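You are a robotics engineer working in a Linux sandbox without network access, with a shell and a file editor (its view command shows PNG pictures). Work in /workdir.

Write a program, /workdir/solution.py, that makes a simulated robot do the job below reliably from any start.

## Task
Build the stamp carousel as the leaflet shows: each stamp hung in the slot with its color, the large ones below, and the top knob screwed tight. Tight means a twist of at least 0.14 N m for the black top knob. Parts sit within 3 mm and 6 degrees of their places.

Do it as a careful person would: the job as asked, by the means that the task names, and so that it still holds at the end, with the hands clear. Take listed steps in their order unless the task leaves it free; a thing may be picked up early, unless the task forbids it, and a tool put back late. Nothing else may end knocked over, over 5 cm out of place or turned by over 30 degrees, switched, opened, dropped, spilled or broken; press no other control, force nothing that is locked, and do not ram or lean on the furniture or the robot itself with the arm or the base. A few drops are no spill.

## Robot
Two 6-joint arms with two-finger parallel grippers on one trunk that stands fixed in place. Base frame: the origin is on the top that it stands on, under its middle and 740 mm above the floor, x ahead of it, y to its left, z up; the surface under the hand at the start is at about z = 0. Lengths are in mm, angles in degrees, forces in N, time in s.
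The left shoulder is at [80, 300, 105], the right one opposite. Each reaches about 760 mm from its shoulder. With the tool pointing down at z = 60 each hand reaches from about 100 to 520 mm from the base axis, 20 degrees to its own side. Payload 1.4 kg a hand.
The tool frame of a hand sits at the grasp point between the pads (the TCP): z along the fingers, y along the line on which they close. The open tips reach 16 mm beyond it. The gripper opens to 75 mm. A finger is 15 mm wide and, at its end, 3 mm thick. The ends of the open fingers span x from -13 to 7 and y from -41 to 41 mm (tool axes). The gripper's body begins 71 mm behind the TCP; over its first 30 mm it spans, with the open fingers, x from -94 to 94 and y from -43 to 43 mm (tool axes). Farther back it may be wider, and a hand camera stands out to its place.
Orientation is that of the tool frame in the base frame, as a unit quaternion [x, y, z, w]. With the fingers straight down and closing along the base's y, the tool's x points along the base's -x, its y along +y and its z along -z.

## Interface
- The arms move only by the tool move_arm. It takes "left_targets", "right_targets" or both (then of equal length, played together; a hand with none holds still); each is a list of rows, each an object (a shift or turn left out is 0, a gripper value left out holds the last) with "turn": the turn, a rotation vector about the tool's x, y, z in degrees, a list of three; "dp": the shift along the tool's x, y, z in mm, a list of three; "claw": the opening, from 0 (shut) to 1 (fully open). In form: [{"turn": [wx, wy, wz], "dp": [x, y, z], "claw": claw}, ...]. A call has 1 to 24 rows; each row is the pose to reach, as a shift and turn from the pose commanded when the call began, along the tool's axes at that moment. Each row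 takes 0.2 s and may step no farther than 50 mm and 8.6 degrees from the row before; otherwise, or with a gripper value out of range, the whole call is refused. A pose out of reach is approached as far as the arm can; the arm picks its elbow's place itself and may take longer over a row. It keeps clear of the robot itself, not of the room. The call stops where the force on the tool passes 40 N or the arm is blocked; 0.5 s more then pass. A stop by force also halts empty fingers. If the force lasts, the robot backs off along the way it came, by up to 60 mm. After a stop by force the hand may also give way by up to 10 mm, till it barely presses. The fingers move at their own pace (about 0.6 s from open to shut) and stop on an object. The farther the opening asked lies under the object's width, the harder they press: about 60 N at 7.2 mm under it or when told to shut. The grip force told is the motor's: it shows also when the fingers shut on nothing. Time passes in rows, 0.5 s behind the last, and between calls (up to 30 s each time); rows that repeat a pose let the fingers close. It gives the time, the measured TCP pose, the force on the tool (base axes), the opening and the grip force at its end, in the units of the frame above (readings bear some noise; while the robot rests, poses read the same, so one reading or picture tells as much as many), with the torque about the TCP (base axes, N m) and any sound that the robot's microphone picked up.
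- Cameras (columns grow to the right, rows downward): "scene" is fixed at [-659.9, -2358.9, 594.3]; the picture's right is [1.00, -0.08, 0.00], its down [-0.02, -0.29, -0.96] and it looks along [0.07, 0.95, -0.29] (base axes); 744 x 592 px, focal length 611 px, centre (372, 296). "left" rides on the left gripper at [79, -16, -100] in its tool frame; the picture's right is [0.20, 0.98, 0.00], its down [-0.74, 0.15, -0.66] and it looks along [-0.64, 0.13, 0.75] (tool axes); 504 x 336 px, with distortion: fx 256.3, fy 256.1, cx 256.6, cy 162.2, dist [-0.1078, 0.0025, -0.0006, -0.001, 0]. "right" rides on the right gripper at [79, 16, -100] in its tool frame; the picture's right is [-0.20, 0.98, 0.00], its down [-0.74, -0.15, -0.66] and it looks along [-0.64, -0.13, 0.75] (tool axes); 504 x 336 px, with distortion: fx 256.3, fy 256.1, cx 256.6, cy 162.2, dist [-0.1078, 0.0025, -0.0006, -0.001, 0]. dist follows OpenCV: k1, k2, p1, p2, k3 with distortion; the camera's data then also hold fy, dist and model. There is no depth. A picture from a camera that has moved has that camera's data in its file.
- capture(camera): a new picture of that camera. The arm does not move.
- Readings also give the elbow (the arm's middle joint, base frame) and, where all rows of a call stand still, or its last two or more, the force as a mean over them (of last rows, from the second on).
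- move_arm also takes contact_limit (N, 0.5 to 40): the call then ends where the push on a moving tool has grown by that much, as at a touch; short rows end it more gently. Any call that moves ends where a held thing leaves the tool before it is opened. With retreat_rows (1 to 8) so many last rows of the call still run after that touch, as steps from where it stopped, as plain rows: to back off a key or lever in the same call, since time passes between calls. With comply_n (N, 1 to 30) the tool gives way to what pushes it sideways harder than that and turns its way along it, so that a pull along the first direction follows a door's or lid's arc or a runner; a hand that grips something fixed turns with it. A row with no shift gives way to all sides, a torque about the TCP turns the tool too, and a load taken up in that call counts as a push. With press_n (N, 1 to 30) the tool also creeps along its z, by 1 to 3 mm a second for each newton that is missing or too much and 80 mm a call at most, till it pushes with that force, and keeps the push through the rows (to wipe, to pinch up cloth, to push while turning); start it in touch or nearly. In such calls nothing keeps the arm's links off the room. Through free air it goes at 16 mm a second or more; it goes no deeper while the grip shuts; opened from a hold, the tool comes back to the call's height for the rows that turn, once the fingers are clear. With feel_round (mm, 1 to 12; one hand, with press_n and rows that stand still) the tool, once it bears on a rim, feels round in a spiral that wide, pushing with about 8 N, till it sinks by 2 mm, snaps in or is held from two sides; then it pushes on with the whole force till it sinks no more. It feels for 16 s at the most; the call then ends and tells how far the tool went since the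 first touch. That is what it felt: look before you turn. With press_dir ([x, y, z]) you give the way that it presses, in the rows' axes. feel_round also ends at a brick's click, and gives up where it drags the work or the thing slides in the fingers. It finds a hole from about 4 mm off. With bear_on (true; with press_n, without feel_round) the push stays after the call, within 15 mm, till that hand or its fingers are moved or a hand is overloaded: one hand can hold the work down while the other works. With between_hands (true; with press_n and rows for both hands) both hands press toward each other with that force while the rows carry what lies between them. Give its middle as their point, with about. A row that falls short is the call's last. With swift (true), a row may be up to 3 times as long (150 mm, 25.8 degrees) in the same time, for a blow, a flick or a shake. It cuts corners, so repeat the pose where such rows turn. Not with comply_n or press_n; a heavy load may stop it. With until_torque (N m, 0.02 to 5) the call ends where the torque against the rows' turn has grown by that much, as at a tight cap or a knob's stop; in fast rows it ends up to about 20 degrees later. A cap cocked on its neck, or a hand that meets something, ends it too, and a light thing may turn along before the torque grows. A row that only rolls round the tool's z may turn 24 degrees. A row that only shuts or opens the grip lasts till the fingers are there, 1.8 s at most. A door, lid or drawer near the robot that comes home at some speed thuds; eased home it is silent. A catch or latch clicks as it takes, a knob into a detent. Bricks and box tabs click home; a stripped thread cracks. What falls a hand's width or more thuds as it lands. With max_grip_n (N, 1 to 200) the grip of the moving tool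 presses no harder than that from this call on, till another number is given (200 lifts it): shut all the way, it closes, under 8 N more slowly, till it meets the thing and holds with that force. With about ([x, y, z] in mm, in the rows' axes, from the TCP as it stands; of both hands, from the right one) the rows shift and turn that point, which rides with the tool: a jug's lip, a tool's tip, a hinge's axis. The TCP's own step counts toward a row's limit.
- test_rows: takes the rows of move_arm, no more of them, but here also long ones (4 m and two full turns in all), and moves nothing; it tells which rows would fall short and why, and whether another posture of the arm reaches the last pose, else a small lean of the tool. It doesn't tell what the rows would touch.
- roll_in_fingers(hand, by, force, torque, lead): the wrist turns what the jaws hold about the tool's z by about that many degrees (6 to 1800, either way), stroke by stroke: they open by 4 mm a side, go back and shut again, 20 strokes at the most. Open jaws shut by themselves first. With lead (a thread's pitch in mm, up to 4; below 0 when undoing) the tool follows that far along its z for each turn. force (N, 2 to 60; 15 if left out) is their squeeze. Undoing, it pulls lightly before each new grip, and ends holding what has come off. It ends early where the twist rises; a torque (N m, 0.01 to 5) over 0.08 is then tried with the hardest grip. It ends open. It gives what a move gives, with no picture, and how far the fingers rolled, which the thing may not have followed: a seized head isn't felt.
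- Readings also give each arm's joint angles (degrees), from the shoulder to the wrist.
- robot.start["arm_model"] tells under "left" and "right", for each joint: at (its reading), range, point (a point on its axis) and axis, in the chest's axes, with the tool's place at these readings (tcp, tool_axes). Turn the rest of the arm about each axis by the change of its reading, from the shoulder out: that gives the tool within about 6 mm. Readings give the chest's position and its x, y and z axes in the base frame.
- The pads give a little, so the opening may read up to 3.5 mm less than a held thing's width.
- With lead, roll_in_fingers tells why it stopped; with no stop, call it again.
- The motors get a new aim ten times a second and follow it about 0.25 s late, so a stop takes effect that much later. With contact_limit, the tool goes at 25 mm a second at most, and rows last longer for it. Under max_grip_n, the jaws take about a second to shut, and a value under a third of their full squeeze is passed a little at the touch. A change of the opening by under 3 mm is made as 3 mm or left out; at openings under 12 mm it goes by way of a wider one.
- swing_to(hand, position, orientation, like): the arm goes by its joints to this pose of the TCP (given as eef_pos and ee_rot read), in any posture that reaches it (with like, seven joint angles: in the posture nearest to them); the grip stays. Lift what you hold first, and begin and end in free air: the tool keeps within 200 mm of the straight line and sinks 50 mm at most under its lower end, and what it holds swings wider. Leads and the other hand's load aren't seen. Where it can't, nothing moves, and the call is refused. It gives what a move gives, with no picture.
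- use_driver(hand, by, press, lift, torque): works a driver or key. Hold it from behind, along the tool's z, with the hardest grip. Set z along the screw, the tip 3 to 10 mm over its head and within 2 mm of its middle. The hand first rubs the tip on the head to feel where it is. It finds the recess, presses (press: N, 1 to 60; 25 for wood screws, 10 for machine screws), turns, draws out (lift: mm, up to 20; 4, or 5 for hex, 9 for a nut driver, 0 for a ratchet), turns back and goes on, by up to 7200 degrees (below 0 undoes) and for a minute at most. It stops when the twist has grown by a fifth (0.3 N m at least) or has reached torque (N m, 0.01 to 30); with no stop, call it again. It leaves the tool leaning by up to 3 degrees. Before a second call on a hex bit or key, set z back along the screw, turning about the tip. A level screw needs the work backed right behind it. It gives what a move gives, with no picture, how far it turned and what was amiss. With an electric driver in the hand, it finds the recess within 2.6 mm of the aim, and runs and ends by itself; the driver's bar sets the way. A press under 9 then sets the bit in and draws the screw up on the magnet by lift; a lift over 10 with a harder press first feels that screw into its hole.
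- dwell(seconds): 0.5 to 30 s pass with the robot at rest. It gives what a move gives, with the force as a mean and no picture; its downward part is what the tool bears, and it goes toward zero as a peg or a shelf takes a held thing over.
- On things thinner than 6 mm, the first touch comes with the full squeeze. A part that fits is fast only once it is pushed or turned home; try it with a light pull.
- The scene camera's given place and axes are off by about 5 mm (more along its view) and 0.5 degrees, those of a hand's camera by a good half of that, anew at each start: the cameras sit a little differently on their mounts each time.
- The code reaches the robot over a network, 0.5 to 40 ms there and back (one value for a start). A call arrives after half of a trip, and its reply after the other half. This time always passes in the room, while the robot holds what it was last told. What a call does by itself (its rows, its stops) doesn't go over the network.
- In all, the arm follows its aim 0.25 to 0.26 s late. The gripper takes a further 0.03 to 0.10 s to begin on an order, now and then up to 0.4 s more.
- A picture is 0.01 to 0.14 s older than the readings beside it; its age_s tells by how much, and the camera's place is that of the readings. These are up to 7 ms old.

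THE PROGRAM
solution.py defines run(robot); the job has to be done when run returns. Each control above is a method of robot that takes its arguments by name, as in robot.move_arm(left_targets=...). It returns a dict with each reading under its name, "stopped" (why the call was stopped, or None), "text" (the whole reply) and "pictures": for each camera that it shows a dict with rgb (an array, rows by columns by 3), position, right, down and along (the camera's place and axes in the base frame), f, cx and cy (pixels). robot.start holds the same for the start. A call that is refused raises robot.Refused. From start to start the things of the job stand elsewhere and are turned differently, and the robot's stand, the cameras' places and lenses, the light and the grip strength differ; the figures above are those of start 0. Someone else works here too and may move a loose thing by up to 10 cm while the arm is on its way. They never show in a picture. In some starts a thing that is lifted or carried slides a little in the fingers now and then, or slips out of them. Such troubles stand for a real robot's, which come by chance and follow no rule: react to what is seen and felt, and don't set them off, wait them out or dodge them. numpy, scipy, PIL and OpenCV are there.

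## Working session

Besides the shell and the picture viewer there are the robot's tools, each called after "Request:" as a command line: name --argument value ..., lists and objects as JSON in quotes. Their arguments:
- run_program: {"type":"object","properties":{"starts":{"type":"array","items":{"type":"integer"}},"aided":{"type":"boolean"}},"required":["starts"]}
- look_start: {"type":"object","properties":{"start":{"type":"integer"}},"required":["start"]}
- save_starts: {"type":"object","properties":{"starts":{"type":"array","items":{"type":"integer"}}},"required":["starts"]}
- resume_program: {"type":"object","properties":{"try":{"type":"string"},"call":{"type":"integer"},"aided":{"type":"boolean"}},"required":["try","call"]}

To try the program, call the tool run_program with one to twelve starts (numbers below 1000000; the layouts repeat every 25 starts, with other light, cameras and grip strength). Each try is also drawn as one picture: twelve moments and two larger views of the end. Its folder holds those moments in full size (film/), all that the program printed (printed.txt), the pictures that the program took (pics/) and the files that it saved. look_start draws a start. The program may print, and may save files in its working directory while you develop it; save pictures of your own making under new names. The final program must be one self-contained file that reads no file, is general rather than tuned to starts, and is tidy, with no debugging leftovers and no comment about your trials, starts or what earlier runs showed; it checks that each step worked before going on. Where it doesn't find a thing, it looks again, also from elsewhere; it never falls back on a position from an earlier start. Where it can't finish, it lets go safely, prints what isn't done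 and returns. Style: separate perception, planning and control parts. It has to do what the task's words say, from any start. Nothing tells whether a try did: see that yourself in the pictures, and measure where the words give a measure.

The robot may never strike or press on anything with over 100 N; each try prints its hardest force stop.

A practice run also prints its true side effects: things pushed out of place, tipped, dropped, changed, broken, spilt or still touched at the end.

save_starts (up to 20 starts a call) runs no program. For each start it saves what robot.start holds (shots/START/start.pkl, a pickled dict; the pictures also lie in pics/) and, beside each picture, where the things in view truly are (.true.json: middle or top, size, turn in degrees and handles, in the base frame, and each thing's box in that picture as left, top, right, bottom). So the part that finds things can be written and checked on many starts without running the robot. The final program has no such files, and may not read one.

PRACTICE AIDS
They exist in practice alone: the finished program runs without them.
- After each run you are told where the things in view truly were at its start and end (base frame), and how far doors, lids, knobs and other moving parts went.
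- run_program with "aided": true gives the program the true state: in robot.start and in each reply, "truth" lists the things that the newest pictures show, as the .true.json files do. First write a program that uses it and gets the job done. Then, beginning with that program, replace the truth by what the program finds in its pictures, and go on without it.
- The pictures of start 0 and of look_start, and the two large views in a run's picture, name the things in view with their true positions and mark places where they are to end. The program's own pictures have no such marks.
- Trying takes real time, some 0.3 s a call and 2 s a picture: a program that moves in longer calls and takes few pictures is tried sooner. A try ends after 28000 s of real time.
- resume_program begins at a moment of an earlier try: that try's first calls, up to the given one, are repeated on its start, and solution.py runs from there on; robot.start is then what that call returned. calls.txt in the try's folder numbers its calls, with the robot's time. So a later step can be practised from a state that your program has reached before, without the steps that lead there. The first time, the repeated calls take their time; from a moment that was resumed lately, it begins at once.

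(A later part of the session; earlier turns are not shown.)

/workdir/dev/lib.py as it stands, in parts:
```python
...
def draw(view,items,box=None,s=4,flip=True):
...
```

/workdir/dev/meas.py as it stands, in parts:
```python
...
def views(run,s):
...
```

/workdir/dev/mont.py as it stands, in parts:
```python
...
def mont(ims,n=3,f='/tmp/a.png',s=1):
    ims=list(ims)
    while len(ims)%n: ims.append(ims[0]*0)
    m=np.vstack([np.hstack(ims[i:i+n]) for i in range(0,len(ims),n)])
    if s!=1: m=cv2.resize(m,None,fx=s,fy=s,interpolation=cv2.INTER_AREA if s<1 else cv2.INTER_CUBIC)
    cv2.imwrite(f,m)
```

```bash
cd /workdir; cat src/c_view.py; cat dev/kin.py dev/drv.py
```

```text
# ======================================================================================
# Perception: pictures, outlines and fitting a shape to a picture
# ======================================================================================

class View:
    """A picture of a hand camera. Points are given in the camera's frame."""

    def __init__(self, picture):
        self.rgb = picture["rgb"].astype(np.float32)
        self.size = np.array(self.rgb.shape[1::-1])
        self.focal = np.array([picture["f"], picture.get("fy", picture["f"])], float)
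        self.centre = np.array([picture["cx"], picture["cy"]], float)
        self.lens = np.array(picture.get("dist", np.zeros(5)), float)
        self.hidden = np.zeros(self.rgb.shape[:2], np.uint8)

    def project(self, points):
        """Pixels of the points; what is far outside the picture stays outside."""
        flat = points[..., :2] / np.maximum(points[..., 2:], 1.0)
        x, y = flat[..., 0], flat[..., 1]
        k1, k2, p1, p2, k3 = self.lens
        r2 = np.minimum(x * x + y * y, 2.6)
        scale = 1 + r2 * (k1 + r2 * (k2 + r2 * k3))
        near = r2 < 2.6
        bent = np.stack([x * scale + near * (2 * p1 * x * y + p2 * (r2 + 2 * x * x)),
                         y * scale + near * (2 * p2 * x * y + p1 * (r2 + 2 * y * y))], -1)
        return np.clip(bent * self.focal + self.centre, -5000, 5000)

    def rays(self, pixels):
        rays = np.concatenate([(pixels - self.centre) / self.focal, np.ones_like(pixels[..., :1])], -1)
        for _ in range(12):
            rays[..., :2] += (pixels - self.project(rays)) / self.focal
        return rays

    def sample(self, pixels, image=None):
        """Colors (or the values of another image of this size) at the pixels."""
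        image = self.rgb if image is None else image
        shape = pixels.shape[:-1] + image.shape[2:]
        count = pixels.size // 2
        grid = np.zeros((count // 256 + 1, 256, 2), np.float32)
        grid.reshape(-1, 2)[:count] = pixels.reshape(-1, 2)
        values = cv2.remap(image, grid, None, cv2.INTER_LINEAR, borderMode=cv2.BORDER_REPLICATE)
        return values.reshape((-1,) + image.shape[2:])[:count].reshape(shape)

    def shows(self, pixels, border=3):
        inside = np.all((pixels >= border) & (pixels < self.size - 1 - border), -1)
        at = np.clip(np.rint(pixels), 0, self.size - 1).astype(int)
        return inside & (self.hidden[at[..., 1], at[..., 0]] == 0)

    def cover(self, mask, points, margin=2):
        """Paints the convex hull of the points into the mask."""
        if points[:, 2].min() > 5:
            hull = cv2.convexHull(np.rint(self.project(points)).astype(np.int32))
            cv2.fillConvexPoly(mask, hull, 1)
            if margin:
                cv2.polylines(mask, [hull], True, 1, 2 * margin)

    def without(self, hulls, margin=2):
        """The same view with these convex things hidden as well."""
        other = copy.copy(self)
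        other.hidden = self.hidden.copy()
        for points in hulls:
            self.cover(other.hidden, points, margin)
        return other


@dataclass
class Outline:
    """Samples of a shape's visible edges: where they are on the shape and in the picture."""
    points: np.ndarray
    pixels: np.ndarray
    normals: np.ndarray
    paints: np.ndarray

    def only(self, keep):
        return Outline(self.points[keep], self.pixels[keep], self.normals[keep], self.paints[keep])


def outline(view, shape, pose, spacing=2.0):
    """The edges of a shape at this pose in the camera's frame; normals point out of the paint."""
    eye = inverse(pose)[:3, 3]
    hulls, parts = [], []
    for solid in shape.solids:
        pixels = view.project(apply(pose, solid.points))
        order = cv2.convexHull(pixels.astype(np.float32), returnPoints=False)[:, 0]
        corners = pixels[order]
        sides = np.roll(corners, -1, 0) - corners
        normals = unit(sides[:, ::-1] * [1, -1])
        hulls.append((corners, normals))
        if solid.paint:
            ends = np.r_[0, np.cumsum(np.linalg.norm(sides, axis=1))]
            count = int(np.clip(ends[-1] / spacing, 12, 160))
            along = np.interp((np.arange(count) + 0.5) / count * ends[-1], ends, np.arange(len(ends)))
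            side = np.minimum(along.astype(int), len(order) - 1)
            first, second = solid.points[order[side]], solid.points[np.roll(order, -1)[side]]
            parts.append((solid, first + (second - first) * (along - side)[:, None], normals[side]))
    for mark in shape.marks:
        seen = np.sum(unit(eye - mark.points) * mark.facing, 1) > 0.12
        points = mark.points[seen]
        step = view.project(apply(pose, points + 0.1 * np.cross(mark.facing, mark.outward)[seen]))
        pixels = view.project(apply(pose, points))
        normals = unit((step - pixels)[:, ::-1] * [1, -1])
        outward = view.project(apply(pose, points + 0.1 * mark.outward[seen])) - pixels
        parts.append((mark, points, normals * np.sign(np.sum(normals * outward, 1))[:, None]))
    kept = []
    for owner, points, normals in parts:
        pixels = view.project(apply(pose, points))
        keep = view.shows(pixels) & (apply(pose, points)[:, 2] > 20)
        for solid, (corners, sides) in zip(shape.solids, hulls):
            if solid is not owner and (solid.paint == owner.paint or solid.may_hide(owner, eye)):
                keep &= (pixels @ sides.T - np.sum(corners * sides, 1)).max(1, initial=-1) > 1.0
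        kept.append((points[keep], pixels[keep], normals[keep], np.full(keep.sum(), owner.paint, object)))
    return Outline(*(np.concatenate(column) for column in zip(*kept)))


def find_edges(view, line, reach):
    """For each sample, the offset along its normal to the nearest clear edge, and its contrast."""
    steps = np.arange(-reach - 1.5, reach + 1.51, 0.5)
    profile = view.sample(line.pixels[:, None] + line.normals[:, None] * steps[:, None])
    slope = np.linalg.norm(profile[:, 2:] - profile[:, :-2], axis=2)
    steps = steps[1:-1]
    peak = np.zeros(slope.shape, bool)
    peak[:, 2:-2] = (slope[:, 2:-2] >= slope[:, 1:-3]) & (slope[:, 2:-2] >= slope[:, 3:-1])
    merit = peak * slope / (slope + 15) * np.exp(-0.5 * (steps / reach) ** 2)
    best = merit.argmax(1)
    contrast = np.where(merit.max(1) > 0, slope[np.arange(len(best)), best], 0)
    weight = np.maximum(slope - 0.55 * contrast[:, None], 0) * (abs(steps - steps[best, None]) <= 1.0)
    return (weight * steps).sum(1) / np.maximum(weight.sum(1), 1e-6), contrast


@dataclass
class Fit:
    """A shape's pose in the camera's frame and how well the picture supports it."""
    pose: np.ndarray
    information: np.ndarray
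    support: float
    samples: int


def fit_shape(view, shape, pose, slack, reaches=(5, 3, 2, 1.5), prior=None):
    """Moves the pose onto the picture's edges.

    slack gives, along and about the shape's axes, how far the prior pose may be off.
    """
    prior = pose if prior is None else prior
    stiffness = np.diag(1 / np.square(slack, dtype=float))
    nudges = [from_twist(0.01 * row) for row in np.eye(6)]
    for reach in reaches:
        line = outline(view, shape, pose)
        if len(line.points) < 10:
            return Fit(pose, np.zeros((6, 6)), 0.0, 0)
        offsets, contrast = find_edges(view, line, reach)
        moved = view.project(apply(pose @ np.array(nudges), line.points))
        jacobian = np.sum((moved - line.pixels) * line.normals, 2).T / 0.01
        trust = contrast ** 2 / (contrast ** 2 + 8.0 ** 2) / 0.5 ** 2
        away, step = to_twist(inverse(prior) @ pose), np.zeros(6)
        for scale in np.geomspace(reach * 0.6, max(0.35, reach * 0.15), 5):
            weight = trust / (1 + ((offsets - jacobian @ step) / scale) ** 2) ** 2
            information = jacobian.T @ (jacobian * weight[:, None])
            step = np.linalg.solve(information + stiffness, jacobian.T @ (weight * offsets) - stiffness @ away)
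        pose = pose @ from_twist(step)
    support = np.mean((abs(offsets - jacobian @ step) < 0.8) & (contrast > 5))
    return Fit(pose, information, support, len(offsets))
import numpy as np
from scipy.spatial.transform import Rotation as Rot
D=np.pi/180
def rx(a):
    c,s=np.cos(a*D),np.sin(a*D); return np.array([[1,0,0],[0,c,-s],[0,s,c]])
def ry(a):
    c,s=np.cos(a*D),np.sin(a*D); return np.array([[c,0,s],[0,1,0],[-s,0,c]])
def rz(a):
    c,s=np.cos(a*D),np.sin(a*D); return np.array([[c,-s,0],[s,c,0],[0,0,1]])
def T(R=np.eye(3),p=(0,0,0)):
    M=np.eye(4);M[:3,:3]=R;M[:3,3]=p;return M
def inv(M):
    return T(M[:3,:3].T,-M[:3,:3].T@M[:3,3])
def pose(p,yaw=0,tilt=0,side=0):
    return T(rz(yaw)@ry(180-tilt)@rx(side),p)
SIDE={'left':1,'right':-1}
LO=np.array([-148,-88,2,-88,-88,-118.]);HI=np.array([148,118,175,88,88,118.])
OFF=np.array([44,0,166.3])
def canon(h,j):
    s=-SIDE[h]; return np.array([s*j[0],j[1],j[3],j[4],s*(j[5]-90),s*j[6]])
def uncanon(h,q):
    s=-SIDE[h]; return [s*q[0],q[1],0,q[2],q[3],90+s*q[4],s*q[5]]
def chain(h,q):
    R1=rz(q[0]); S=np.array([60,300*SIDE[h],105.])+R1@[20,0,0]
    d=lambda a:R1@[np.sin(a*D),0,np.cos(a*D)]
    E=S+264*d(q[1]); J=E+252.24*d(q[1]+q[2]-13.76); ph=q[1]+q[2]+q[3]; W=J+74*d(ph)
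    R=R1@ry(ph)@rx(q[4])@rz(q[5])
    return S,E,J,W,T(R,W+R@OFF)
def fk(h,q): return chain(h,q)[-1]
def ik(h,M):
    R=M[:3,:3]; W=M[:3,3]-R@OFF-[60,300*SIDE[h],105]
    y=np.arctan2(W[1],W[0])/D; A=rz(-y)@R
    a=np.arcsin(np.clip(-A[1,2],-1,1))/D; ph=(np.arctan2(A[0,2],A[2,2])/D)%360; b=np.arctan2(A[1,0],A[1,1])/D
    r=np.hypot(W[0],W[1])-20-74*np.sin(ph*D); z=W[2]-74*np.cos(ph*D)
    c=(r*r+z*z-264**2-252.24**2)/(2*264*252.24)
    if abs(c)>1: return None
    e=np.arccos(c); q2=(np.arctan2(r,z)-np.arctan2(252.24*np.sin(e),264+252.24*c))/D; q3=e/D+13.76
    return np.array([y,q2,q3,ph-q2-q3,a,b])
def margin(q):
    return -99 if q is None else min((q-LO).min(),(HI-q).min())
def read(r,h):
    return T(Rot.from_quat(r[h+'_ee_rot']).as_matrix(),r[h+'_eef_pos'])
def diff(A,B):
    return B[:3,3]-A[:3,3],Rot.from_matrix(B[:3,:3]@A[:3,:3].T).as_rotvec(degrees=True)
import pickle
from kin import *
class Drv:
    def __init__(s,robot):
        s.r=robot; s.last=robot.start; s.log=[]; s.cmd={}; s.claw={'left':1,'right':1}
    def call(s,name,tag=None,**k):
        r=getattr(s.r,name)(**k)
        if 'left_eef_pos' in r: s.last=r
        s.log.append(dict(name=name,tag=tag,args=k,cmd={h:M.copy() for h,M in s.cmd.items()},r=r))
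        if r.get('stopped'): print('STOP',name,tag,r['stopped'])
        return r
    def sync(s,h,M=None):
        if M is None:
            M=read(s.last,h); M[2,3]+=20
        s.cmd[h]=M
        return s.call('swing_to',hand=h,position=M[:3,3].tolist(),orientation=Rot.from_matrix(M[:3,:3]).as_quat().tolist())
    def q(s,h): return canon(h,s.last[h+'_joint angles'])
    def rows(s,h,Ms,claw=None,tag=None,**k):
        if claw is not None: s.claw[h]=claw
        for i in range(0,len(Ms),24):
            I=inv(s.cmd[h]); rows=[]
            for M in Ms[i:i+24]:
                X=I@M; rows.append(dict(dp=X[:3,3].tolist(),turn=Rot.from_matrix(X[:3,:3]).as_rotvec(degrees=True).tolist(),claw=s.claw[h]))
            s.cmd[h]=M.copy()
            r=s.call('move_arm',tag=tag,**{h+'_targets':rows},**k)
            if r['stopped']: break
        return r
    def line(s,h,M,step=30,hold=0,**k):
        A=s.cmd[h]; dp,dr=diff(A,M); n=int(max(1,np.ceil(np.linalg.norm(dp)/step),np.ceil(np.linalg.norm(dr)/8)))
        return s.rows(h,[T(Rot.from_rotvec(dr*i/n,degrees=True).as_matrix()@A[:3,:3],A[:3,3]+dp*i/n) for i in range(1,n+1)]+[M]*hold,**k)
    def joint(s,h,M,hold=0,**k):
        a=ik(h,s.cmd[h]); b=ik(h,M) if np.ndim(M)==2 else np.array(M,float)
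        assert margin(b)>0,(b,M)
        for n in range(1,200):
            Ms=[fk(h,a+(b-a)*i/n) for i in range(n+1)]
            if all(np.linalg.norm(diff(x,y)[0])<40 and np.linalg.norm(diff(x,y)[1])<8 for x,y in zip(Ms,Ms[1:])): break
        return s.rows(h,Ms[1:]+[Ms[-1]]*hold,**k)
    def cap(s,c,tag=None): return s.call('capture',tag=tag,camera=c)
    def save(s,f='log.pkl'): pickle.dump(dict(start=s.r.start,log=s.log),open(f,'wb'))
    FR=np.array([.42,1.2,1.0,1.1,1.25,1.15]); BI=np.array([-.05,0,-.3,0,0,0])
    def qm(s,h):
        q=s.q(h); q2=ik(h,read(s.last,h)); return q if q2 is None else (q+q2)/2
    def qpath(s,h,qs,hold=0,eps=.03,**k):
        prev=s.qm(h); off=ik(h,s.cmd[h])-prev; Ms=[]
        for q in qs:
            d=q-prev; off=np.where(abs(d)>eps,np.sign(d)*s.FR+s.BI,off); prev=q
            c=np.clip(q+off,LO+.3,HI-.3); Ms.append(fk(h,c))
        out=[];A=s.cmd[h]
        for M in Ms:
            dp,dr=diff(A,M); n=int(max(np.linalg.norm(dp)/49,np.linalg.norm(dr)/8.5))+1
            out+=[T(Rot.from_rotvec(dr*i/n,degrees=True).as_matrix()@A[:3,:3],A[:3,3]+dp*i/n) for i in range(1,n+1)]; A=M
        r=s.rows(h,out+[out[-1]]*hold,**k); s.log[-1]['des']=qs[-1]; s.log[-1]['h']=h
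        if any('reach' in x for x in r): print('REACH',qs[-1]); s.sync(h)
        return r
    def jgo(s,h,b,ease=True,**k):
        a=s.qm(h); b=ik(h,b) if np.ndim(b)==2 else b
        n=int(max(np.linalg.norm(diff(fk(h,a),fk(h,b))[0])/35,np.abs(b-a).max()/6))+1
        ts=list(np.arange(1,n+1)/n)
        if ease: ts=ts[:-1]+[1-.4/n,1-.1/n,1]
        return s.qpath(h,[a+(b-a)*t for t in ts],**k)
    def lgo(s,h,M,step=10,**k):
        A=fk(h,s.qm(h)); dp,dr=diff(A,M); n=int(max(np.linalg.norm(dp)/step,np.linalg.norm(dr)/4))+1
        return s.qpath(h,[ik(h,T(Rot.from_rotvec(dr*i/n,degrees=True).as_matrix()@A[:3,:3],A[:3,3]+dp*i/n)) for i in range(1,n+1)],**k)
    def grip(s,h,w,n=1,**k): return s.rows(h,[s.cmd[h]]*n,claw=w/75,**k)
```

```bash
cd /workdir; cat dev/lib.py dev/meas.py dev/errfit.py dev/an7.py dev/an7b.py dev/fing.py dev/fing2.py dev/cam.py dev/gn.py dev/mont.py; cat solution.py
```

```text
import glob,pickle,os,sys
import numpy as np
np.set_printoptions(precision=2,suppress=True,linewidth=170)
for _f in sorted(glob.glob('/workdir/src/[a-y]_*.py')): exec(compile(open(_f).read(),_f,'exec'))
from mont import mont
def draw(view,items,box=None,s=4,flip=True):
    im=np.clip((view.rgb[...,::-1]/255)**.8*255,0,255).astype(np.uint8)
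    if box is None: x0,y0,w,h=0,0,504,336
    else: x0,y0,w,h=[int(b) for b in box]
    im=cv2.warpAffine(im,np.array([[s,0,-x0*s],[0,s,-y0*s]],float),(int(w*s),int(h*s)),flags=cv2.INTER_CUBIC)
    for shape,pose,col in items:
        for p in outline(view,shape,pose).pixels:
            cv2.circle(im,tuple(np.rint((p-[x0,y0])*s*16).astype(int)),16 if s>2 else 6,col,-1,cv2.LINE_AA,4)
    return cv2.rotate(im,cv2.ROTATE_180) if flip else im
def around(view,shape,pose,size=330,pad=10):
    p=np.concatenate([view.project(apply(pose,s.points)) for s in shape.solids+shape.marks]); c=(p.min(0)+p.max(0))/2; w=int((p.max(0)-p.min(0)).max()+2*pad)
    return cv2.resize(draw(view,[(shape,pose,(255,255,0))],(c[0]-w/2,c[1]-w/2,w,w),size/w),(size,size))
from lib import *
import kin
from fing import nominal,X6
from an7b import fkx,grav
F,MX=pickle.load(open('fing.pkl','rb'))
CAL={'left':([0.63,-0.24,-0.2,-4.25,1.42,0],[0,.04,.04,.35,.8,0],[-.17,-.01,-.05,-.04,-.15,-.1],[-17.6,.4,1.6,0,-.18,0,0,0]),
     'right':([0.38,1.52,-.3,2.65,1.66,0],[0,.04,.03,.25,.7,0],[-.21,-.11,-.05,-.07,-.13,-.1],[13.3,1.4,-4.6,.36,-2.15,0,0,0])}
def truetool(h,r,cmd):
    q=(kin.canon(h,r[h+'_joint angles'])+kin.ik(h,kin.read(r,h)))/2; o,f,b,g=map(np.array,CAL[h])
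    return fkx(h,q+o+f*grav(h,q)+b*np.clip((kin.ik(h,cmd)-q)/[.4,.8,1,1,1,.9],-1,1),g)
def views(run,s):
    L=pickle.load(open(f'../runs/{run}/log.pkl','rb'))['log']; out=[]
    for i,l in enumerate(L):
        if 'left_eef_pos' in l['r']: last=l
        if l['name']=='capture':
            h,p=list(l['r']['pictures'].items())[0]
            if h=='scene': continue
            v=View(p); mount=nominal(h)@X6(MX[(s,h)]); v.tool=truetool(h,last['r'],last['cmd'][h]); v.pose=v.tool@mount; v.tag=l['tag']; v.h=h; v.truth=l['r'].get('truth')
            w=last['r'][h+'_width']
            for f,sg in zip(F,(-1,1)): v.cover(v.hidden,apply(inverse(mount),(f+[0,sg*w/2,0])*[1,kin.SIDE[h],1]))
            v.hidden[255:,60:440]=1
            out.append(v)
    return out
def shapefit(make,par,free,obs,reaches=(4,3,2,2,1.5,1.5),slack=(3,3,2,.4,.4,3)):
    """obs: list of [view, prior pose]"""
    par=dict(par); poses=[fit_shape(v,make(**par),p,slack,(8,6,4)).pose for v,p in obs]
    for reach in reaches:
        n=len(free); H=np.eye(n+6*len(obs))*0; b=np.zeros(len(H)); H[:n,:n]=np.eye(n)*.5; sup=[]
        for k,((v,pr),pose) in enumerate(zip(obs,poses)):
            line=outline(v,make(**par),pose); off,con=find_edges(v,line,reach)
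            J=[]
            base=make(**par); allp=np.concatenate([s.points for s in base.solids+base.marks])
            # shape derivative: move of the two nearest hull vertices that span the sample
            for f in free:
                sh=make(**{**par,f:par[f]+.05}); l2=outline(v,sh,pose,.4) if False else None
                d=np.zeros(len(off))
                for s0,s1 in zip(base.solids,sh.solids):
                    u0,u1=v.project(apply(pose,s0.points)),v.project(apply(pose,s1.points)); o=cv2.convexHull(u0.astype(np.float32),returnPoints=False)[:,0]
                    for a,c in zip(o,np.roll(o,-1)):
                        e=s0.points[c]-s0.points[a]; t=(line.points-s0.points[a])@e/max(e@e,1e-9); on=(np.linalg.norm(s0.points[a]+t[:,None]*e-line.points,axis=1)<1e-4)&(t>=0)&(t<=1)
                        d[on]=(((u1[a]-u0[a])*(1-t[on,None])+(u1[c]-u0[c])*t[on,None])*line.normals[on]).sum(1)/.05
                for m0,m1 in zip(base.marks,sh.marks):
                    dd=np.linalg.norm(line.points[:,None]-m0.points[None],axis=2); on=dd.min(1)<1e-6; j=dd.argmin(1)[on]
                    d[on]=((v.project(apply(pose,m1.points[j]))-line.pixels[on])*line.normals[on]).sum(1)/.05
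                J.append(d)
            for row in np.eye(6): J.append(((v.project(apply(pose@from_twist(.01*row),line.points))-line.pixels)*line.normals).sum(1)/.01)
            J=np.array(J).T; w=con**2/(con**2+64)/.25/(1+(off/max(.5,reach*.4))**2)**2; ix=np.r_[np.arange(n),n+6*k+np.arange(6)]
            H[np.ix_(ix,ix)]+=J.T@(J*w[:,None]); b[ix]+=J.T@(w*off); st=1/np.square(slack,dtype=float); H[ix[n:],ix[n:]]+=st; b[ix[n:]]-=st*to_twist(inverse(pr)@pose); sup.append(np.mean((abs(off)<.8)&(con>5)))
        dx=np.linalg.solve(H,b)
        for f,d in zip(free,dx): par[f]+=d
        poses=[p@from_twist(dx[n+6*k:n+6*k+6]) for k,p in enumerate(poses)]
    sd=np.sqrt(np.diag(np.linalg.inv(H)))
    print(' '.join(f'{f}={par[f]:.2f}({s:.2f})' for f,s in zip(free,sd))); print('support',np.array(sup)); print('moved',np.array([to_twist(inverse(pr)@p) for (v,pr),p in zip(obs,poses)])[:6])
    return par,poses
def stamp(bl,bw,bh,fr,fz,nr,hz,hr,hz2,tr,top):
    return Shape([Solid(box((-bl,bl),(-bw,bw),(0,bh)),'block'),turned('handle',(fr,bh),(nr,fz)),turned('handle',(nr,fz),(nr,hz)),turned('handle',(hr,hz),(hr,hz2),(tr,top))])
if __name__=='__main__':
    V=views('006_start6',6)
    W=standing(417,412,0,13)
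    obs=[(v,inverse(v.pose)@W) for v in V[:8] if v.tag in('stamp0','s2','s3','w1')]
    for s in (6,31,56,81): obs+=[(v,inverse(v.pose)@W) for v in views(f'007_start{s}',s) if v.tag=='pre' and v.h=='left']
    par=dict(bl=19,bw=11,bh=15,fr=7,fz=21,nr=4,hz=44,hr=12,hz2=56,tr=7,top=64)
    par,poses=shapefit(stamp,par,['bw','bh','fr','fz','nr','hz','hr','hz2','tr'],obs)
    mont([around(v,stamp(**par),p,400) for (v,_),p in zip(obs,poses)][:4],4)
from wheelfit import *
if __name__=="__main__": pass
V=pickle.load(open('V5.pkl','rb'))
h='left'
Ms=[inv(read(v['r'],h))@v['C0'] for v in V]
mount=T(Rot.from_matrix([M[:3,:3] for M in Ms]).mean().as_matrix(),np.mean([M[:3,3] for M in Ms],0))

for v in V:
    v['q']=ik(h,v['C0']@inv(mount)); v['lag']=v['q']-ik(h,v['cmd'])
def grav(h,q):
    S,E,J,W,M=chain(h,q); ms=[((S+E)/2,1.2),((E+J)/2,1.0),(J,.4),(W,.4),(W+M[:3,2]*60,.6)]
    R1=rz(q[0]); ay=R1[:,1]; a5=(R1@ry(q[1]+q[2]+q[3]))[:,0]
    t=lambda o,a,ms:sum(np.cross(p-o,[0,0,-9.81e-3*m])@a for p,m in ms)
    return np.array([0,t(S,ay,ms),t(E,ay,ms[1:]),t(J,ay,ms[3:]),t(W,a5,ms[4:]),0])
def fit(use):
    def res(x):
        o=[]
        x=x.reshape(-1,6)
        for v in V:
            q=v['q']+x[0]+use[0]*x[3]*grav(h,v['q'])+use[1]*x[4]*np.clip(v['lag']/[.4,1,.8,.9,1,1],-1,1)
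            C=X6(x[2]*[0,0,0,1,1,1])@fk(h,q)@mount@X6(x[1])
            # error at the wheel, seen from the camera
            Wp=np.array([454,260,4,1.]); dp=(C@inv(v['C'])@Wp-Wp)[:3]; dr=diff(v['C'],C)[1]
            o.append(np.r_[dp,dr*3])
        return np.r_[np.concatenate(o),x[1]/[.3,.3,.3,3,3,3]*.3,x[2]/1*.3,x[0]*.03,x[3]*.1,x[4]*.1]
    x,f,H=gn(res,np.zeros(30),it=4); print(use);print(x.reshape(-1,6)); r=f[:6*len(V)].reshape(-1,6)/[1,1,1,3,3,3]; print('rms',r.std(0)); return r
if __name__=='__main__':
    fit((0,0));fit((1,0));fit((0,1));r=fit((1,1))
    print(np.c_[r,[v['lag'] for v in V]])
from wheelfit import *
from errfit import grav
def load(s,h):
    name='large green stamp' if h=='left' else 'small red stamp'
    L=pickle.load(open(f'../runs/007_start{s}/log.pkl','rb'))['log']; out=[]
    for l in L:
        if l.get('h')==h and l['tag'] in('far','fix1','fix2'):
            t=[t for t in l['r']['truth'] if t['name']==name]
            q=(canon(h,l['r'][h+'_joint angles'])+ik(h,read(l['r'],h)))/2
            out.append(dict(tag=l['tag'],q=q,des=l['des'],cmd=ik(h,l['cmd'][h]),t=t[0] if t else None))
    return out
if __name__=='__main__':
  for s in (6,31,56,81):
    for h in SIDE:
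        A=load(s,h)
        print(s,h,sum(a['t'] is not None for a in A))
        for tag in ('far','fix1','fix2'):
            B=[a for a in A if a['tag']==tag]; e=np.array([a['q']-a['des'] for a in B]); p=np.array([diff(fk(h,a['des']),fk(h,a['q']))[0] for a in B])
            if s<40: print('  ',tag,e.mean(0),e.std(0),p.mean(0),p.std(0))
        B=[a for a in A if a['tag']=='far']; lag=np.array([a['cmd']-a['q'] for a in B]); sg=np.sign([a['cmd']-a['des']-[-.05,0,-.3,0,0,0] for a in B]); G=np.array([grav(h,a['q']) for a in B])
        for j in range(6):
            X=np.c_[sg[:,j],np.ones(len(B)),sg[:,j]*abs(G[:,j]),G[:,j]]; c=np.linalg.lstsq(X,lag[:,j],rcond=None)[0]
            if s in(6,81): print('     j',j,c,(X@c-lag[:,j]).std().round(2),G[:,j].mean().round(1),G[:,j].std().round(1))
  print([a['t'] for a in A[:3]])
from an7 import *
def fkx(h,q,g):
    # g: geometry errors: base xyz, base rx ry, L1, L2, L3
    B=T(rx(g[3])@ry(g[4]),np.array([60,300*SIDE[h],0])+g[:3])
    R1=rz(q[0]); S=np.array([0,0,105.])+R1@[20,0,0]
    d=lambda a:R1@[np.sin(a*D),0,np.cos(a*D)]
    E=S+(264+g[5])*d(q[1]); J=E+(252.24+g[6])*d(q[1]+q[2]-13.76); ph=q[1]+q[2]+q[3]; W=J+(74+g[7])*d(ph)
    R=R1@ry(ph)@rx(q[4])@rz(q[5])
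    return B@T(R,W+R@OFF)
def fit(A,h,sig):
    G=[grav(h,a['q']) for a in A]; Sg=[np.clip((a['cmd']-a['q'])/[.4,.8,1,1,1,.9],-1,1) for a in A]
    sig=np.concatenate([sig[k] for k in ('off','flex','back','gain','geo')]+[[99]*6]); act=sig>0
    def res(y):
        x=np.zeros(len(sig)); x[act]=y; o=[]
        for a,g,sg in zip(A,G,Sg):
            q=a['q']+x[:6]+x[6:12]*g+x[12:18]*sg+x[18:24]*(a['q']-[0,30,70,60,0,0])/100
            M=fkx(h,q,x[24:32])@X6(x[32:38])@X0
            t=a['t']; yaw=np.arctan2(M[1,0],M[0,0])/D; tilt=np.arccos(M[2,2])/D
            o.append(np.r_[M[:3,3]-t['centre'],(yaw-t['yaw']+180)%360-180,tilt-t['tilt']])
        return np.r_[np.concatenate(o),y/sig[act]*.35]
    a=min(A,key=lambda a:a['t']['tilt']); X0=inv(fk(h,a['q']))@T(rz(a['t']['yaw']),a['t']['centre'])
    y,f,H=gn(res,np.zeros(act.sum()),it=4,c=1.5); x=np.zeros(len(sig)); x[act]=y; sd=np.zeros(len(sig)); sd[act]=.35*np.sqrt(np.diag(np.linalg.inv(H)))
    r=f[:5*len(A)].reshape(-1,5)
    return x,sd,r
Z=[0]*6
base=dict(off=[5]*6,flex=Z,back=Z,gain=Z,geo=[0]*8)
if __name__=='__main__':
  for s,h in [(6,'left'),(6,'right'),(31,'left'),(81,'right')]:
    A=[a for a in load(s,h) if a['tag']=='far']
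    print('=====',s,h)
    for nm,ch in [('off',{}),('flex',dict(flex=[0,1,1,3,3,0])),('flex+back',dict(flex=[0,1,1,3,3,0],back=[.5]*6)),('+gain',dict(flex=[0,1,1,3,3,0],back=[.5]*6,gain=[3]*6)),('+geo',dict(flex=[0,1,1,3,3,0],back=[.5]*6,geo=[10,10,10,1,1,5,5,5]))]:
        x,sd,r=fit(A,h,{**base,**ch}); print(nm,'rms',r.std(0))
        for k,sl in (('off',slice(0,6)),('flex',slice(6,12)),('back',slice(12,18)),('gain',slice(18,24)),('geo',slice(24,32))):
            if sd[sl].any() and (nm!='flex'): print('    ',k,x[sl],'+-',sd[sl])
from wheelfit import *
def nominal(h):
    s=SIDE[h]; R=np.c_[[.203*s,.979,0],[-.739,.152*s,-.656],[-.642,.134*s,.755]]; u,_,v=np.linalg.svd(R); return T(u@v,[79,-16*s,-100])
if __name__=='__main__':
  L=pickle.load(open('../runs/007_start81/log.pkl','rb'))['log']
  ims=[]
  for i,l in enumerate(L):
    if l['name']=='capture' and l['tag'] in('finger75','finger25') and L[i-2]['tag']!='finger0':
        h,p=list(l['r']['pictures'].items())[0]
        g=cv2.GaussianBlur(p['rgb'].mean(2).astype(np.float32),(0,0),.6)
        big=cv2.resize(g,None,fx=4,fy=4,interpolation=cv2.INTER_CUBIC)
        m=(big<(np.median(g[150:200,245:255] if '75' in l['tag'] else g[150:200,100:110])+50)/2).astype(np.uint8)
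        c=max(cv2.findContours(m,cv2.RETR_EXTERNAL,cv2.CHAIN_APPROX_NONE)[0],key=cv2.contourArea)
        a=(cv2.approxPolyDP(c,3,True)[:,0]+.5)/4-.5
        print(h,L[i-1]['r'][h+'_width'],[tuple(x) for x in a.round(1).tolist() if x[1]<285])
        ims.append(cv2.resize((np.clip(p['rgb'][90:,40:460,::-1]/255.,0,1)**.6*255).astype(np.uint8),None,fx=2,fy=2,interpolation=cv2.INTER_CUBIC))
  mont(ims,2)
from fing import *
import glob
# outline polylines (left hand, start 81 pixels at 75 and 25)
A75=[(48.4,232.6),(61,212.5),(149.9,143.9),(177.5,112.5),(182.5,113),(181.6,136.9),(151.6,281.9)]
A25=[(129.4,248.9),(137.1,224.9),(208.4,151.6),(225,120.8),(230.3,121),(228,142),(201,285)]
B75=[(304,270),(310.4,190.9),(315,151),(321,137.5),(326,137.6),(347.9,173.6),(396.9,230.1),(423,278)]
B25=[(260,262),(267.4,183),(272.4,143),(277.5,129.5),(282,129.5),(297.4,164.9),(345,232),(364,287)]
p0=pickle.load(open('../shots/0/start.pkl','rb'))['pictures']['left']; N=nominal('left')
def tri(a,b,s):
    d1,d2=ray(p0,N,[a])[0],ray(p0,N,[b])[0]
    t=np.linalg.lstsq(np.c_[d1,-d2],np.array([0,s*25.,0]),rcond=None)[0]; return N[:3,3]+d1*t[0]-[0,s*37.5,0]
F=[np.array([tri(a,b,-1) for a,b in zip(A75,A25)]),np.array([tri(a,b,1) for a,b in zip(B75,B25)])]
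V=[];keys=[]
for s in (6,31,56,81):
    L=pickle.load(open(f'../runs/007_start{s}/log.pkl','rb'))['log']
    for i,l in enumerate(L):
        if l['name']=='capture' and l['tag'] in('finger75','finger50','finger25'):
            h,p=list(l['r']['pictures'].items())[0]
            if (s,h) not in keys: keys.append((s,h))
            V.append(dict(p=p,h=h,w=L[i-1]['r'][h+'_width'],k=keys.index((s,h))))
for f in sorted(glob.glob('../shots/*/start.pkl')):
    d=pickle.load(open(f,'rb'))
    for h in SIDE:
        if int(f.split('/')[2]) in(6,31): continue
        keys.append((f,h)); V.append(dict(p=d['pictures'][h],h=h,w=d[h+'_width'],k=len(keys)-1))
def samp(F,w,h):
    P=[];Tn=[]
    for f,s in zip(F,(-1,1)):
        for a,b in zip(f,f[1:]):
            n=CNT[len(P)] if False else None
    for f,s,cn in zip(F,(-1,1),CNT):
        for a,b,n in zip(f,f[1:],cn):
            t=((np.arange(n)+.5)/n)[:,None]; P.append(a+(b-a)*t+[0,s*w/2,0]); Tn.append(np.tile((b-a)/np.linalg.norm(b-a),(n,1)))
    m=[1,SIDE[h],1]; return np.concatenate(P)*m,np.concatenate(Tn)*m
CNT=[[4,14,10,2,8,14],[10,8,5,2,10,12,6]]
X=np.zeros((len(keys),6)); 
def camof(v,x): return nominal(v['h'])@X6(x)
for it,R in enumerate([9,7,5,4,3,2.5,2.5]):
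    for v in V:
        P,Tn=samp(F,v['w'],v['h']); C=camof(v,X[v['k']]); uv=proj(v['p'],C,P); t=proj(v['p'],C,P+.1*Tn)-uv; n=np.c_[t[:,1],-t[:,0]]/np.linalg.norm(t,axis=1)[:,None]
        d,g=edges(v['p']['rgb'].astype(float),uv,n,R); v['m']=((g>12)&(uv[:,1]<255),uv+n*d[:,None],n)
    F0=np.concatenate(F).ravel(); nf=len(F0)
    def r1(v,f,x):
        f=f.reshape(-1,3); ok,m,n=v['m']; return ((proj(v['p'],camof(v,x),samp([f[:7],f[7:]],v['w'],v['h'])[0])-m)*n).sum(1)[ok]
    H=np.zeros((nf+X.size,)*2); b=np.zeros(len(H)); allr=[]
    for v in V:
        x=X[v['k']]; r=r1(v,F0,x); allr.append(r)
        J=np.stack([(r1(v,F0+1e-3*e,x)-r)/1e-3 for e in np.eye(nf)]+[(r1(v,F0,x+1e-3*e)-r)/1e-3 for e in np.eye(6)],1)
        c=[3,2,1,.6,.4,.3,.3][it]; w=1/(1+(r/c)**2)/.25; ix=np.r_[np.arange(nf),nf+6*v['k']+np.arange(6)]
        H[np.ix_(ix,ix)]+=J.T@(J*w[:,None]); b[ix]-=J.T@(w*r)
    pr=np.r_[np.ones(nf)*(1e4 if it<2 else .5),np.tile(1/np.array([.3,.3,.3,2,2,2])**2,len(X))]
    dx=np.linalg.solve(H+np.diag(pr),b-pr*np.r_[np.zeros(nf),X.ravel()])
    f=(F0+dx[:nf]).reshape(-1,3); F=[f[:7],f[7:]]; X+=dx[nf:].reshape(-1,6)
    print(np.median(abs(np.concatenate(allr))))
print(F[0],F[1],sep='\n'); print(X.mean(0),X.std(0)); 
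for k,x in list(zip(keys,X))[:8]: print(k,x,(nominal(k[1])@X6(x))[:3,3])
pickle.dump((F,dict(zip(keys,X))),open('fing.pkl','wb'))
import cv2,numpy as np
from kin import *
def camT(p): 
    R=np.c_[p['right'],p['down'],p['along']]; u,_,v=np.linalg.svd(R); return T(u@v,p['position'])
def K(p): return np.array([[p['f'],0,p['cx']],[0,p.get('fy',p['f']),p['cy']],[0,0,1.]])
def dist(p): return np.array(p.get('dist',np.zeros(5)),float)
def proj(p,C,X):
    X=(np.atleast_2d(X)-C[:3,3])@C[:3,:3]; x=X[:,0]/X[:,2];y=X[:,1]/X[:,2]; k1,k2,p1,p2,k3=dist(p); r=x*x+y*y; s=1+r*(k1+r*(k2+r*k3))
    return np.c_[p['f']*(x*s+2*p1*x*y+p2*(r+2*x*x))+p['cx'],p.get('fy',p['f'])*(y*s+p1*(r+2*y*y)+2*p2*x*y)+p['cy']]
def ray(p,C,uv):
    u=cv2.undistortPointsIter(np.array(uv,float).reshape(-1,1,2),K(p),dist(p),None,None,(3,30,1e-9)).reshape(-1,2)
    return np.c_[u,np.ones(len(u))]@C[:3,:3].T
def onz(p,C,uv,z):
    d=ray(p,C,uv); return C[:3,3]+d*((z-C[2,3])/d[:,2])[:,None]
import numpy as np
def gn(f,x,it=6,c=None,h=1e-3,lam=1e-9):
    x=np.array(x,float)
    for _ in range(it):
        r=f(x); J=np.stack([(f(x+h*e)-r)/h for e in np.eye(len(x))],1)
        for k in range(4 if c else 1):
            dx=np.zeros(len(x)) if k==0 else dx
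            w=1/(1+((r+J@dx)/c)**2) if c else np.ones(len(r))
            H=J.T@(J*w[:,None]); dx=-np.linalg.solve(H+lam*np.eye(len(x)),J.T@(w*r))
        x+=dx
    return x,f(x),H
import cv2,numpy as np,sys
def mont(ims,n=3,f='/tmp/a.png',s=1):
    ims=list(ims)
    while len(ims)%n: ims.append(ims[0]*0)
    m=np.vstack([np.hstack(ims[i:i+n]) for i in range(0,len(ims),n)])
    if s!=1: m=cv2.resize(m,None,fx=s,fy=s,interpolation=cv2.INTER_AREA if s<1 else cv2.INTER_CUBIC)
    cv2.imwrite(f,m)
import sys,os,time
sys.path.insert(0,'/workdir/dev')
from drv import *
np.set_printoptions(precision=2,suppress=True)
def run(robot):
    d=Drv(robot); t0=time.time()
    d.sync('left',pose([400,293,135])); d.sync('right',pose([400,-293,135]))
    rng=np.random.default_rng(1)
    for h,c,name in (('left',[417,412,60],'large green stamp'),('right',[279,-108,54],'small red stamp')):
        d.jgo(h,pose([500,330*SIDE[h],200],0,60))
        for w in (75,50,25,0,75):
            d.grip(h,w); d.cap(h,f'finger{w}')
        if h=='left':
            for yaw,tilt,p in [(0,0,[420,260,90]),(70,-10,[450,230,100]),(-70,-10,[440,290,100]),(0,25,[450,260,90])]:
                d.jgo(h,pose([420,260,130],yaw,10));d.lgo(h,pose(p,yaw,tilt)); d.cap(h,'wheel')
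        else:
            for yaw,tilt,p in [(0,0,[420,-294,90]),(70,-10,[450,-324,100]),(-70,-10,[440,-264,100]),(0,25,[450,-294,90])]:
                d.jgo(h,pose([420,-294,130],yaw,10));d.lgo(h,pose(p,yaw,tilt)); d.cap(h,'wheel')
        yaw=17 if h=='left' else 20
        d.jgo(h,pose([c[0],c[1],130],yaw,10)); d.lgo(h,pose(c,yaw,10)); d.lgo(h,pose(c,yaw,10)); d.cap(h,'pre')
        r=d.grip(h,0,max_grip_n=25); print(r[h+'_width'],r[h+'_finger_force'])
        d.lgo(h,pose([c[0],c[1],150],yaw,10)); d.cap(h,'held')
        d.jgo(h,pose([300,300*SIDE[h],170],0,20))
        n=0
        while n<70:
            az=rng.uniform(-18,40)*SIDE[h]; r=rng.uniform(170,520); p=[60+r*np.cos(az*D),300*SIDE[h]+r*np.sin(az*D),rng.uniform(150,280)]
            M=pose(p,az+rng.uniform(-100,100),rng.uniform(0,50))
            if margin(ik(h,M))<4 or p[0]>520 or not 150<abs(p[1])<480: continue
            a,b=d.qm(h),ik(h,M)
            if min(fk(h,a+(b-a)*t)[2,3] for t in np.linspace(0,1,10))<140: continue
            n+=1
            r=d.jgo(h,M,tag='far')
            if n%3==0:
                d.jgo(h,M,tag='fix1',ease=False);d.jgo(h,M,tag='fix2',ease=False)
        d.cap(h,'held')
        d.jgo(h,pose([300,300*SIDE[h],170],0,20))
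        print(time.time()-t0)
    d.save()
```

View /workdir/start0/pics/000_scene.png

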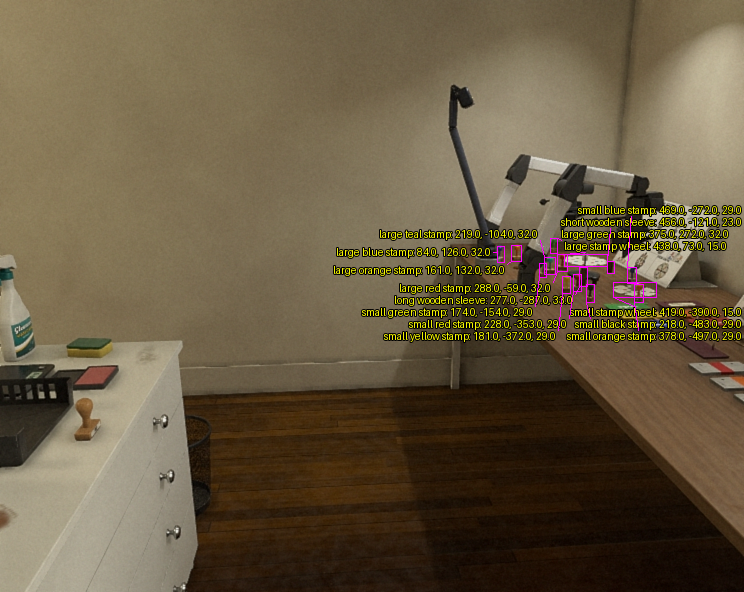

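```bash
cd /workdir; cat dev/wheelfit.py; ls runs/006_start6 runs/006_start6/pics runs/007_start6 shots/6 shots/6/pics; ls pics
```

```text
import pickle,sys
from cam import *
from mont import *
from gn import gn
from scipy.ndimage import map_coordinates
np.set_printoptions(precision=2,suppress=True,linewidth=170)
def dots(rgb):
    lab=cv2.cvtColor(rgb,cv2.COLOR_RGB2LAB).astype(float); L=lab[...,0]
    ch=np.hypot(lab[...,1]-128,lab[...,2]-135)
    wh=((L>140)&(ch<18)).astype(np.uint8)
    cs,hi=cv2.findContours(wh,cv2.RETR_CCOMP,cv2.CHAIN_APPROX_NONE)
    best=[]
    for i,c in enumerate(cs):
        if hi[0][i][3]>=0: continue
        out=[]
        for j,e in enumerate(cs):
            if hi[0][j][3]==i and 60<cv2.contourArea(e)<2500:
                m=cv2.moments(e); u,v=m['m10']/m['m00'],m['m01']/m['m00']
                el=cv2.fitEllipse(e)
                if ch[int(v+.5),int(u+.5)]>22 and abs(np.pi*el[1][0]*el[1][1]/4/m['m00']-1)<.05: out.append((u,v,rgb[int(v+.5),int(u+.5)]))
        if len(out)>len(best): best=out
    return best
REF={'red':(195,45,45),'orange':(245,125,50),'teal':(50,175,165),'pink':(245,140,175),'green':(60,140,60),'purple':(110,50,150),'yellow':(245,200,50),'blue':(50,75,175)}
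ORDER=['red','orange','teal','pink','green','purple','yellow','blue']
def name(c):
    c=np.array(c,float); return min(REF,key=lambda k:np.linalg.norm(c/np.linalg.norm(c)-np.array(REF[k])/np.linalg.norm(REF[k])))
def edges(img,uv,n,R):
    t=np.arange(-R,R+.01,.25); P=uv[:,None]+n[:,None]*t[None,:,None]
    S=np.stack([map_coordinates(img[...,c],[P[...,1],P[...,0]],order=1,mode='nearest') for c in range(3)],-1)
    g=np.linalg.norm(S[:,6:]-S[:,:-6],axis=2); tt=t[3:-3]
    k=g.argmax(1); w=np.maximum(g-.6*g.max(1,keepdims=True),0)*(abs(tt[None]-tt[k][:,None])<2)
    return (w*tt).sum(1)/np.maximum(w.sum(1),1e-6),g.max(1)
def wheel_pts(par):
    rd,dd,sw,sb,R,zt,rh,rb=par
    P=[];Tn=[];kind=[]
    for k in range(8):
        A=rz(-45*k)
        for a in np.arange(0,360,30):
            P.append(A@[rd+dd*np.cos(a*D),dd*np.sin(a*D),zt]);Tn.append(A@[-np.sin(a*D),np.cos(a*D),0]);kind.append(0)
        for a in np.arange(10,36,2.5):
            P.append(A@rz(a)@[R,0,zt]);Tn.append(A@rz(a)@[0,1,0]);kind.append(1)
        for s in (-1,1):
            for r in (71,73,75,77):
                P.append(A@[r,s*sw,zt]);Tn.append(A@[s,0,0]);kind.append(2)
        for y in (-2,0,2):
            P.append(A@[sb,y,zt]);Tn.append(A@[0,1,0]);kind.append(3)
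    for a in np.arange(0,360,30):
        P.append(rz(a)@[rb,0,30]);Tn.append(rz(a)@[0,1,0]);kind.append(4)
    return np.array(P),np.array(Tn),np.array(kind)
def X6(x): return T(Rot.from_rotvec(x[:3],degrees=True).as_matrix(),x[3:6])
def fmask(h):
    m=np.zeros((336,504),np.uint8)
    cv2.fillPoly(m,[np.array([(186,102),(196,110),(168,275),(255,278),(265,255),(303,255),(310,170),(322,125),(332,130),(410,225),(435,282),(385,336),(95,336),(55,225),(70,195)])],1)
    return m if h=='left' else m[:,::-1]
if __name__=='__main__':
    L=pickle.load(open('../runs/005_start6/log.pkl','rb'))['log']
    V=[]
    par=np.array([45,7,5.5,66,87.5,4,11,4.5])
    for i,l in enumerate(L):
        if l['name']!='capture' or 'left' not in l['r']['pictures']: continue
        p=l['r']['pictures']['left']; ds=dots(p['rgb'])
        if len(ds)<5: print('few',len(ds)); continue
        obj=np.array([rz(-45*ORDER.index(name(d[2])))@[45,0,4] for d in ds]); uv=np.array([d[:2] for d in ds])
        C0=camT(p); W=T(rz(-80),[454,260,0])
        f=lambda x:(proj(p,C0@X6(x),obj@W[:3,:3].T+W[:3,3])-uv).ravel()
        allp=np.array([rz(-45*k)@[45,0,4] for k in range(8)]); pu=proj(p,C0,allp@W[:3,:3].T+W[:3,3])
        sh=min([uv[a]-pu[b] for a in range(len(uv)) for b in range(8)],key=lambda s:np.linalg.norm(uv[:,None]-pu[None]-s,axis=2).min(1).sum())
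        obj=allp[np.linalg.norm(uv[:,None]-pu[None]-sh,axis=2).argmin(1)]
        x,fun,_=gn(f,np.zeros(6))
        V.append(dict(p=p,r=L[i-1]['r'],cmd=L[i-1]['cmd']['left'],C=C0@X6(x),C0=C0,e=np.abs(fun).mean()))
    print(len(V),np.array([v['e'] for v in V]))
    for it,R in enumerate([7,5,4,3,3]):
        P,Tn,kind=wheel_pts(par); P=P@W[:3,:3].T+W[:3,3]; Tn=Tn@W[:3,:3].T
        for v in V:
            uv=proj(v['p'],v['C'],P); t=proj(v['p'],v['C'],P+.1*Tn)-uv; n=np.c_[t[:,1],-t[:,0]]/np.linalg.norm(t,axis=1)[:,None]
            ok=(uv[:,0]>5)&(uv[:,0]<498)&(uv[:,1]>5)&(uv[:,1]<330); ok[ok]&=fmask('left')[uv[ok,1].astype(int),uv[ok,0].astype(int)]==0
            d,g=edges(v['p']['rgb'].astype(float),uv,n,R); ok&=g>25
            v['m']=(ok,uv+n*d[:,None],n)
        def res(x):
            pp=par.copy(); pp[[0,1,2,3,5,7]]=x[:6]; P=wheel_pts(pp)[0]@W[:3,:3].T+W[:3,3]; o=[]
            for j,v in enumerate(V):
                ok,m,n=v['m']; o.append(((proj(v['p'],v['C']@X6(x[6+6*j:]),P)-m)*n).sum(1)[ok])
            return np.concatenate(o)
        ox,fun,_=gn(res,np.r_[par[[0,1,2,3,5,7]],np.zeros(6*len(V))],it=2,c=[2,1,.5,.3,.3][it])
        par[[0,1,2,3,5,7]]=ox[:6]
        for j,v in enumerate(V): v['C']=v['C']@X6(ox[6+6*j:])
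        print(par,np.median(abs(fun)))
    for v in V:
        print(canon('left',v['r']['left_joint angles']),*diff(v['C0'],v['C']))
    pickle.dump(V,open('V5.pkl','wb'))
runs/006_start6:
calls.txt
film
film.png
log.pkl
pics
printed.txt
solution.py

runs/006_start6/pics:
000_left.json
000_left.png
000_right.json
000_right.png
000_scene.json
000_scene.png
004_left.json
004_left.png
006_left.json
006_left.png
009_left.json
009_left.png
011_left.json
011_left.png
014_left.json
014_left.png
017_left.json
017_left.png
019_left.json
019_left.png
021_left.json
021_left.png
025_left.json
025_left.png
027_left.json
027_left.png
030_left.json
030_left.png
033_left.json
033_left.png
035_left.json
035_left.png
037_left.json
037_left.png
041_left.json
041_left.png
043_left.json
043_left.png
048_left.json
048_left.png
050_left.json
050_left.png
052_left.json
052_left.png
056_right.json
056_right.png
058_right.json
058_right.png
060_right.json
060_right.png
065_left.json
065_left.png
066_scene.json
066_scene.png
068_left.json
068_left.png
069_scene.json
069_scene.png
071_left.json
071_left.png
072_scene.json
072_scene.png
074_left.json
074_left.png
075_scene.json
075_scene.png
077_left.json
077_left.png
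078_scene.json
078_scene.png

runs/007_start6:
calls.txt
film
film.png
log.pkl
pics
printed.txt
solution.py

shots/6:
pics
start.pkl

shots/6/pics:
000_left.json
000_left.png
000_left.true.json
000_right.json
000_right.png
000_right.true.json
000_scene.json
000_scene.png
000_scene.true.json
```

```bash
cd /workdir/dev; cat > t1.py <<'E'
from meas import *
V=views('006_start6',6)
print([v.tag for v in V])
ims=[]
for v in V:
    if v.tag in ('sl1','sl2','leaf','c0','c1','p1','p2','p3','k0','k1','k2','g'):
        im=draw(v,[],s=1); cv2.putText(im,v.tag,(5,20),0,.6,(0,255,255),2); ims.append(im)
mont(ims[:12],3)
E
python t1.py
```

```text
['stamp0', 's1', 's2', 's3', 'w1', 'w2', 'w3', 'w4', 'sl1', 'sl2', 'leaf', 'leaf', 'leaf', 'leaf', 'c0', 'c1', 'p1', 'p2', 'p3', 'k0', 'k1', 'k2', 'g', 'g', 'g', 'g', 'g']
```

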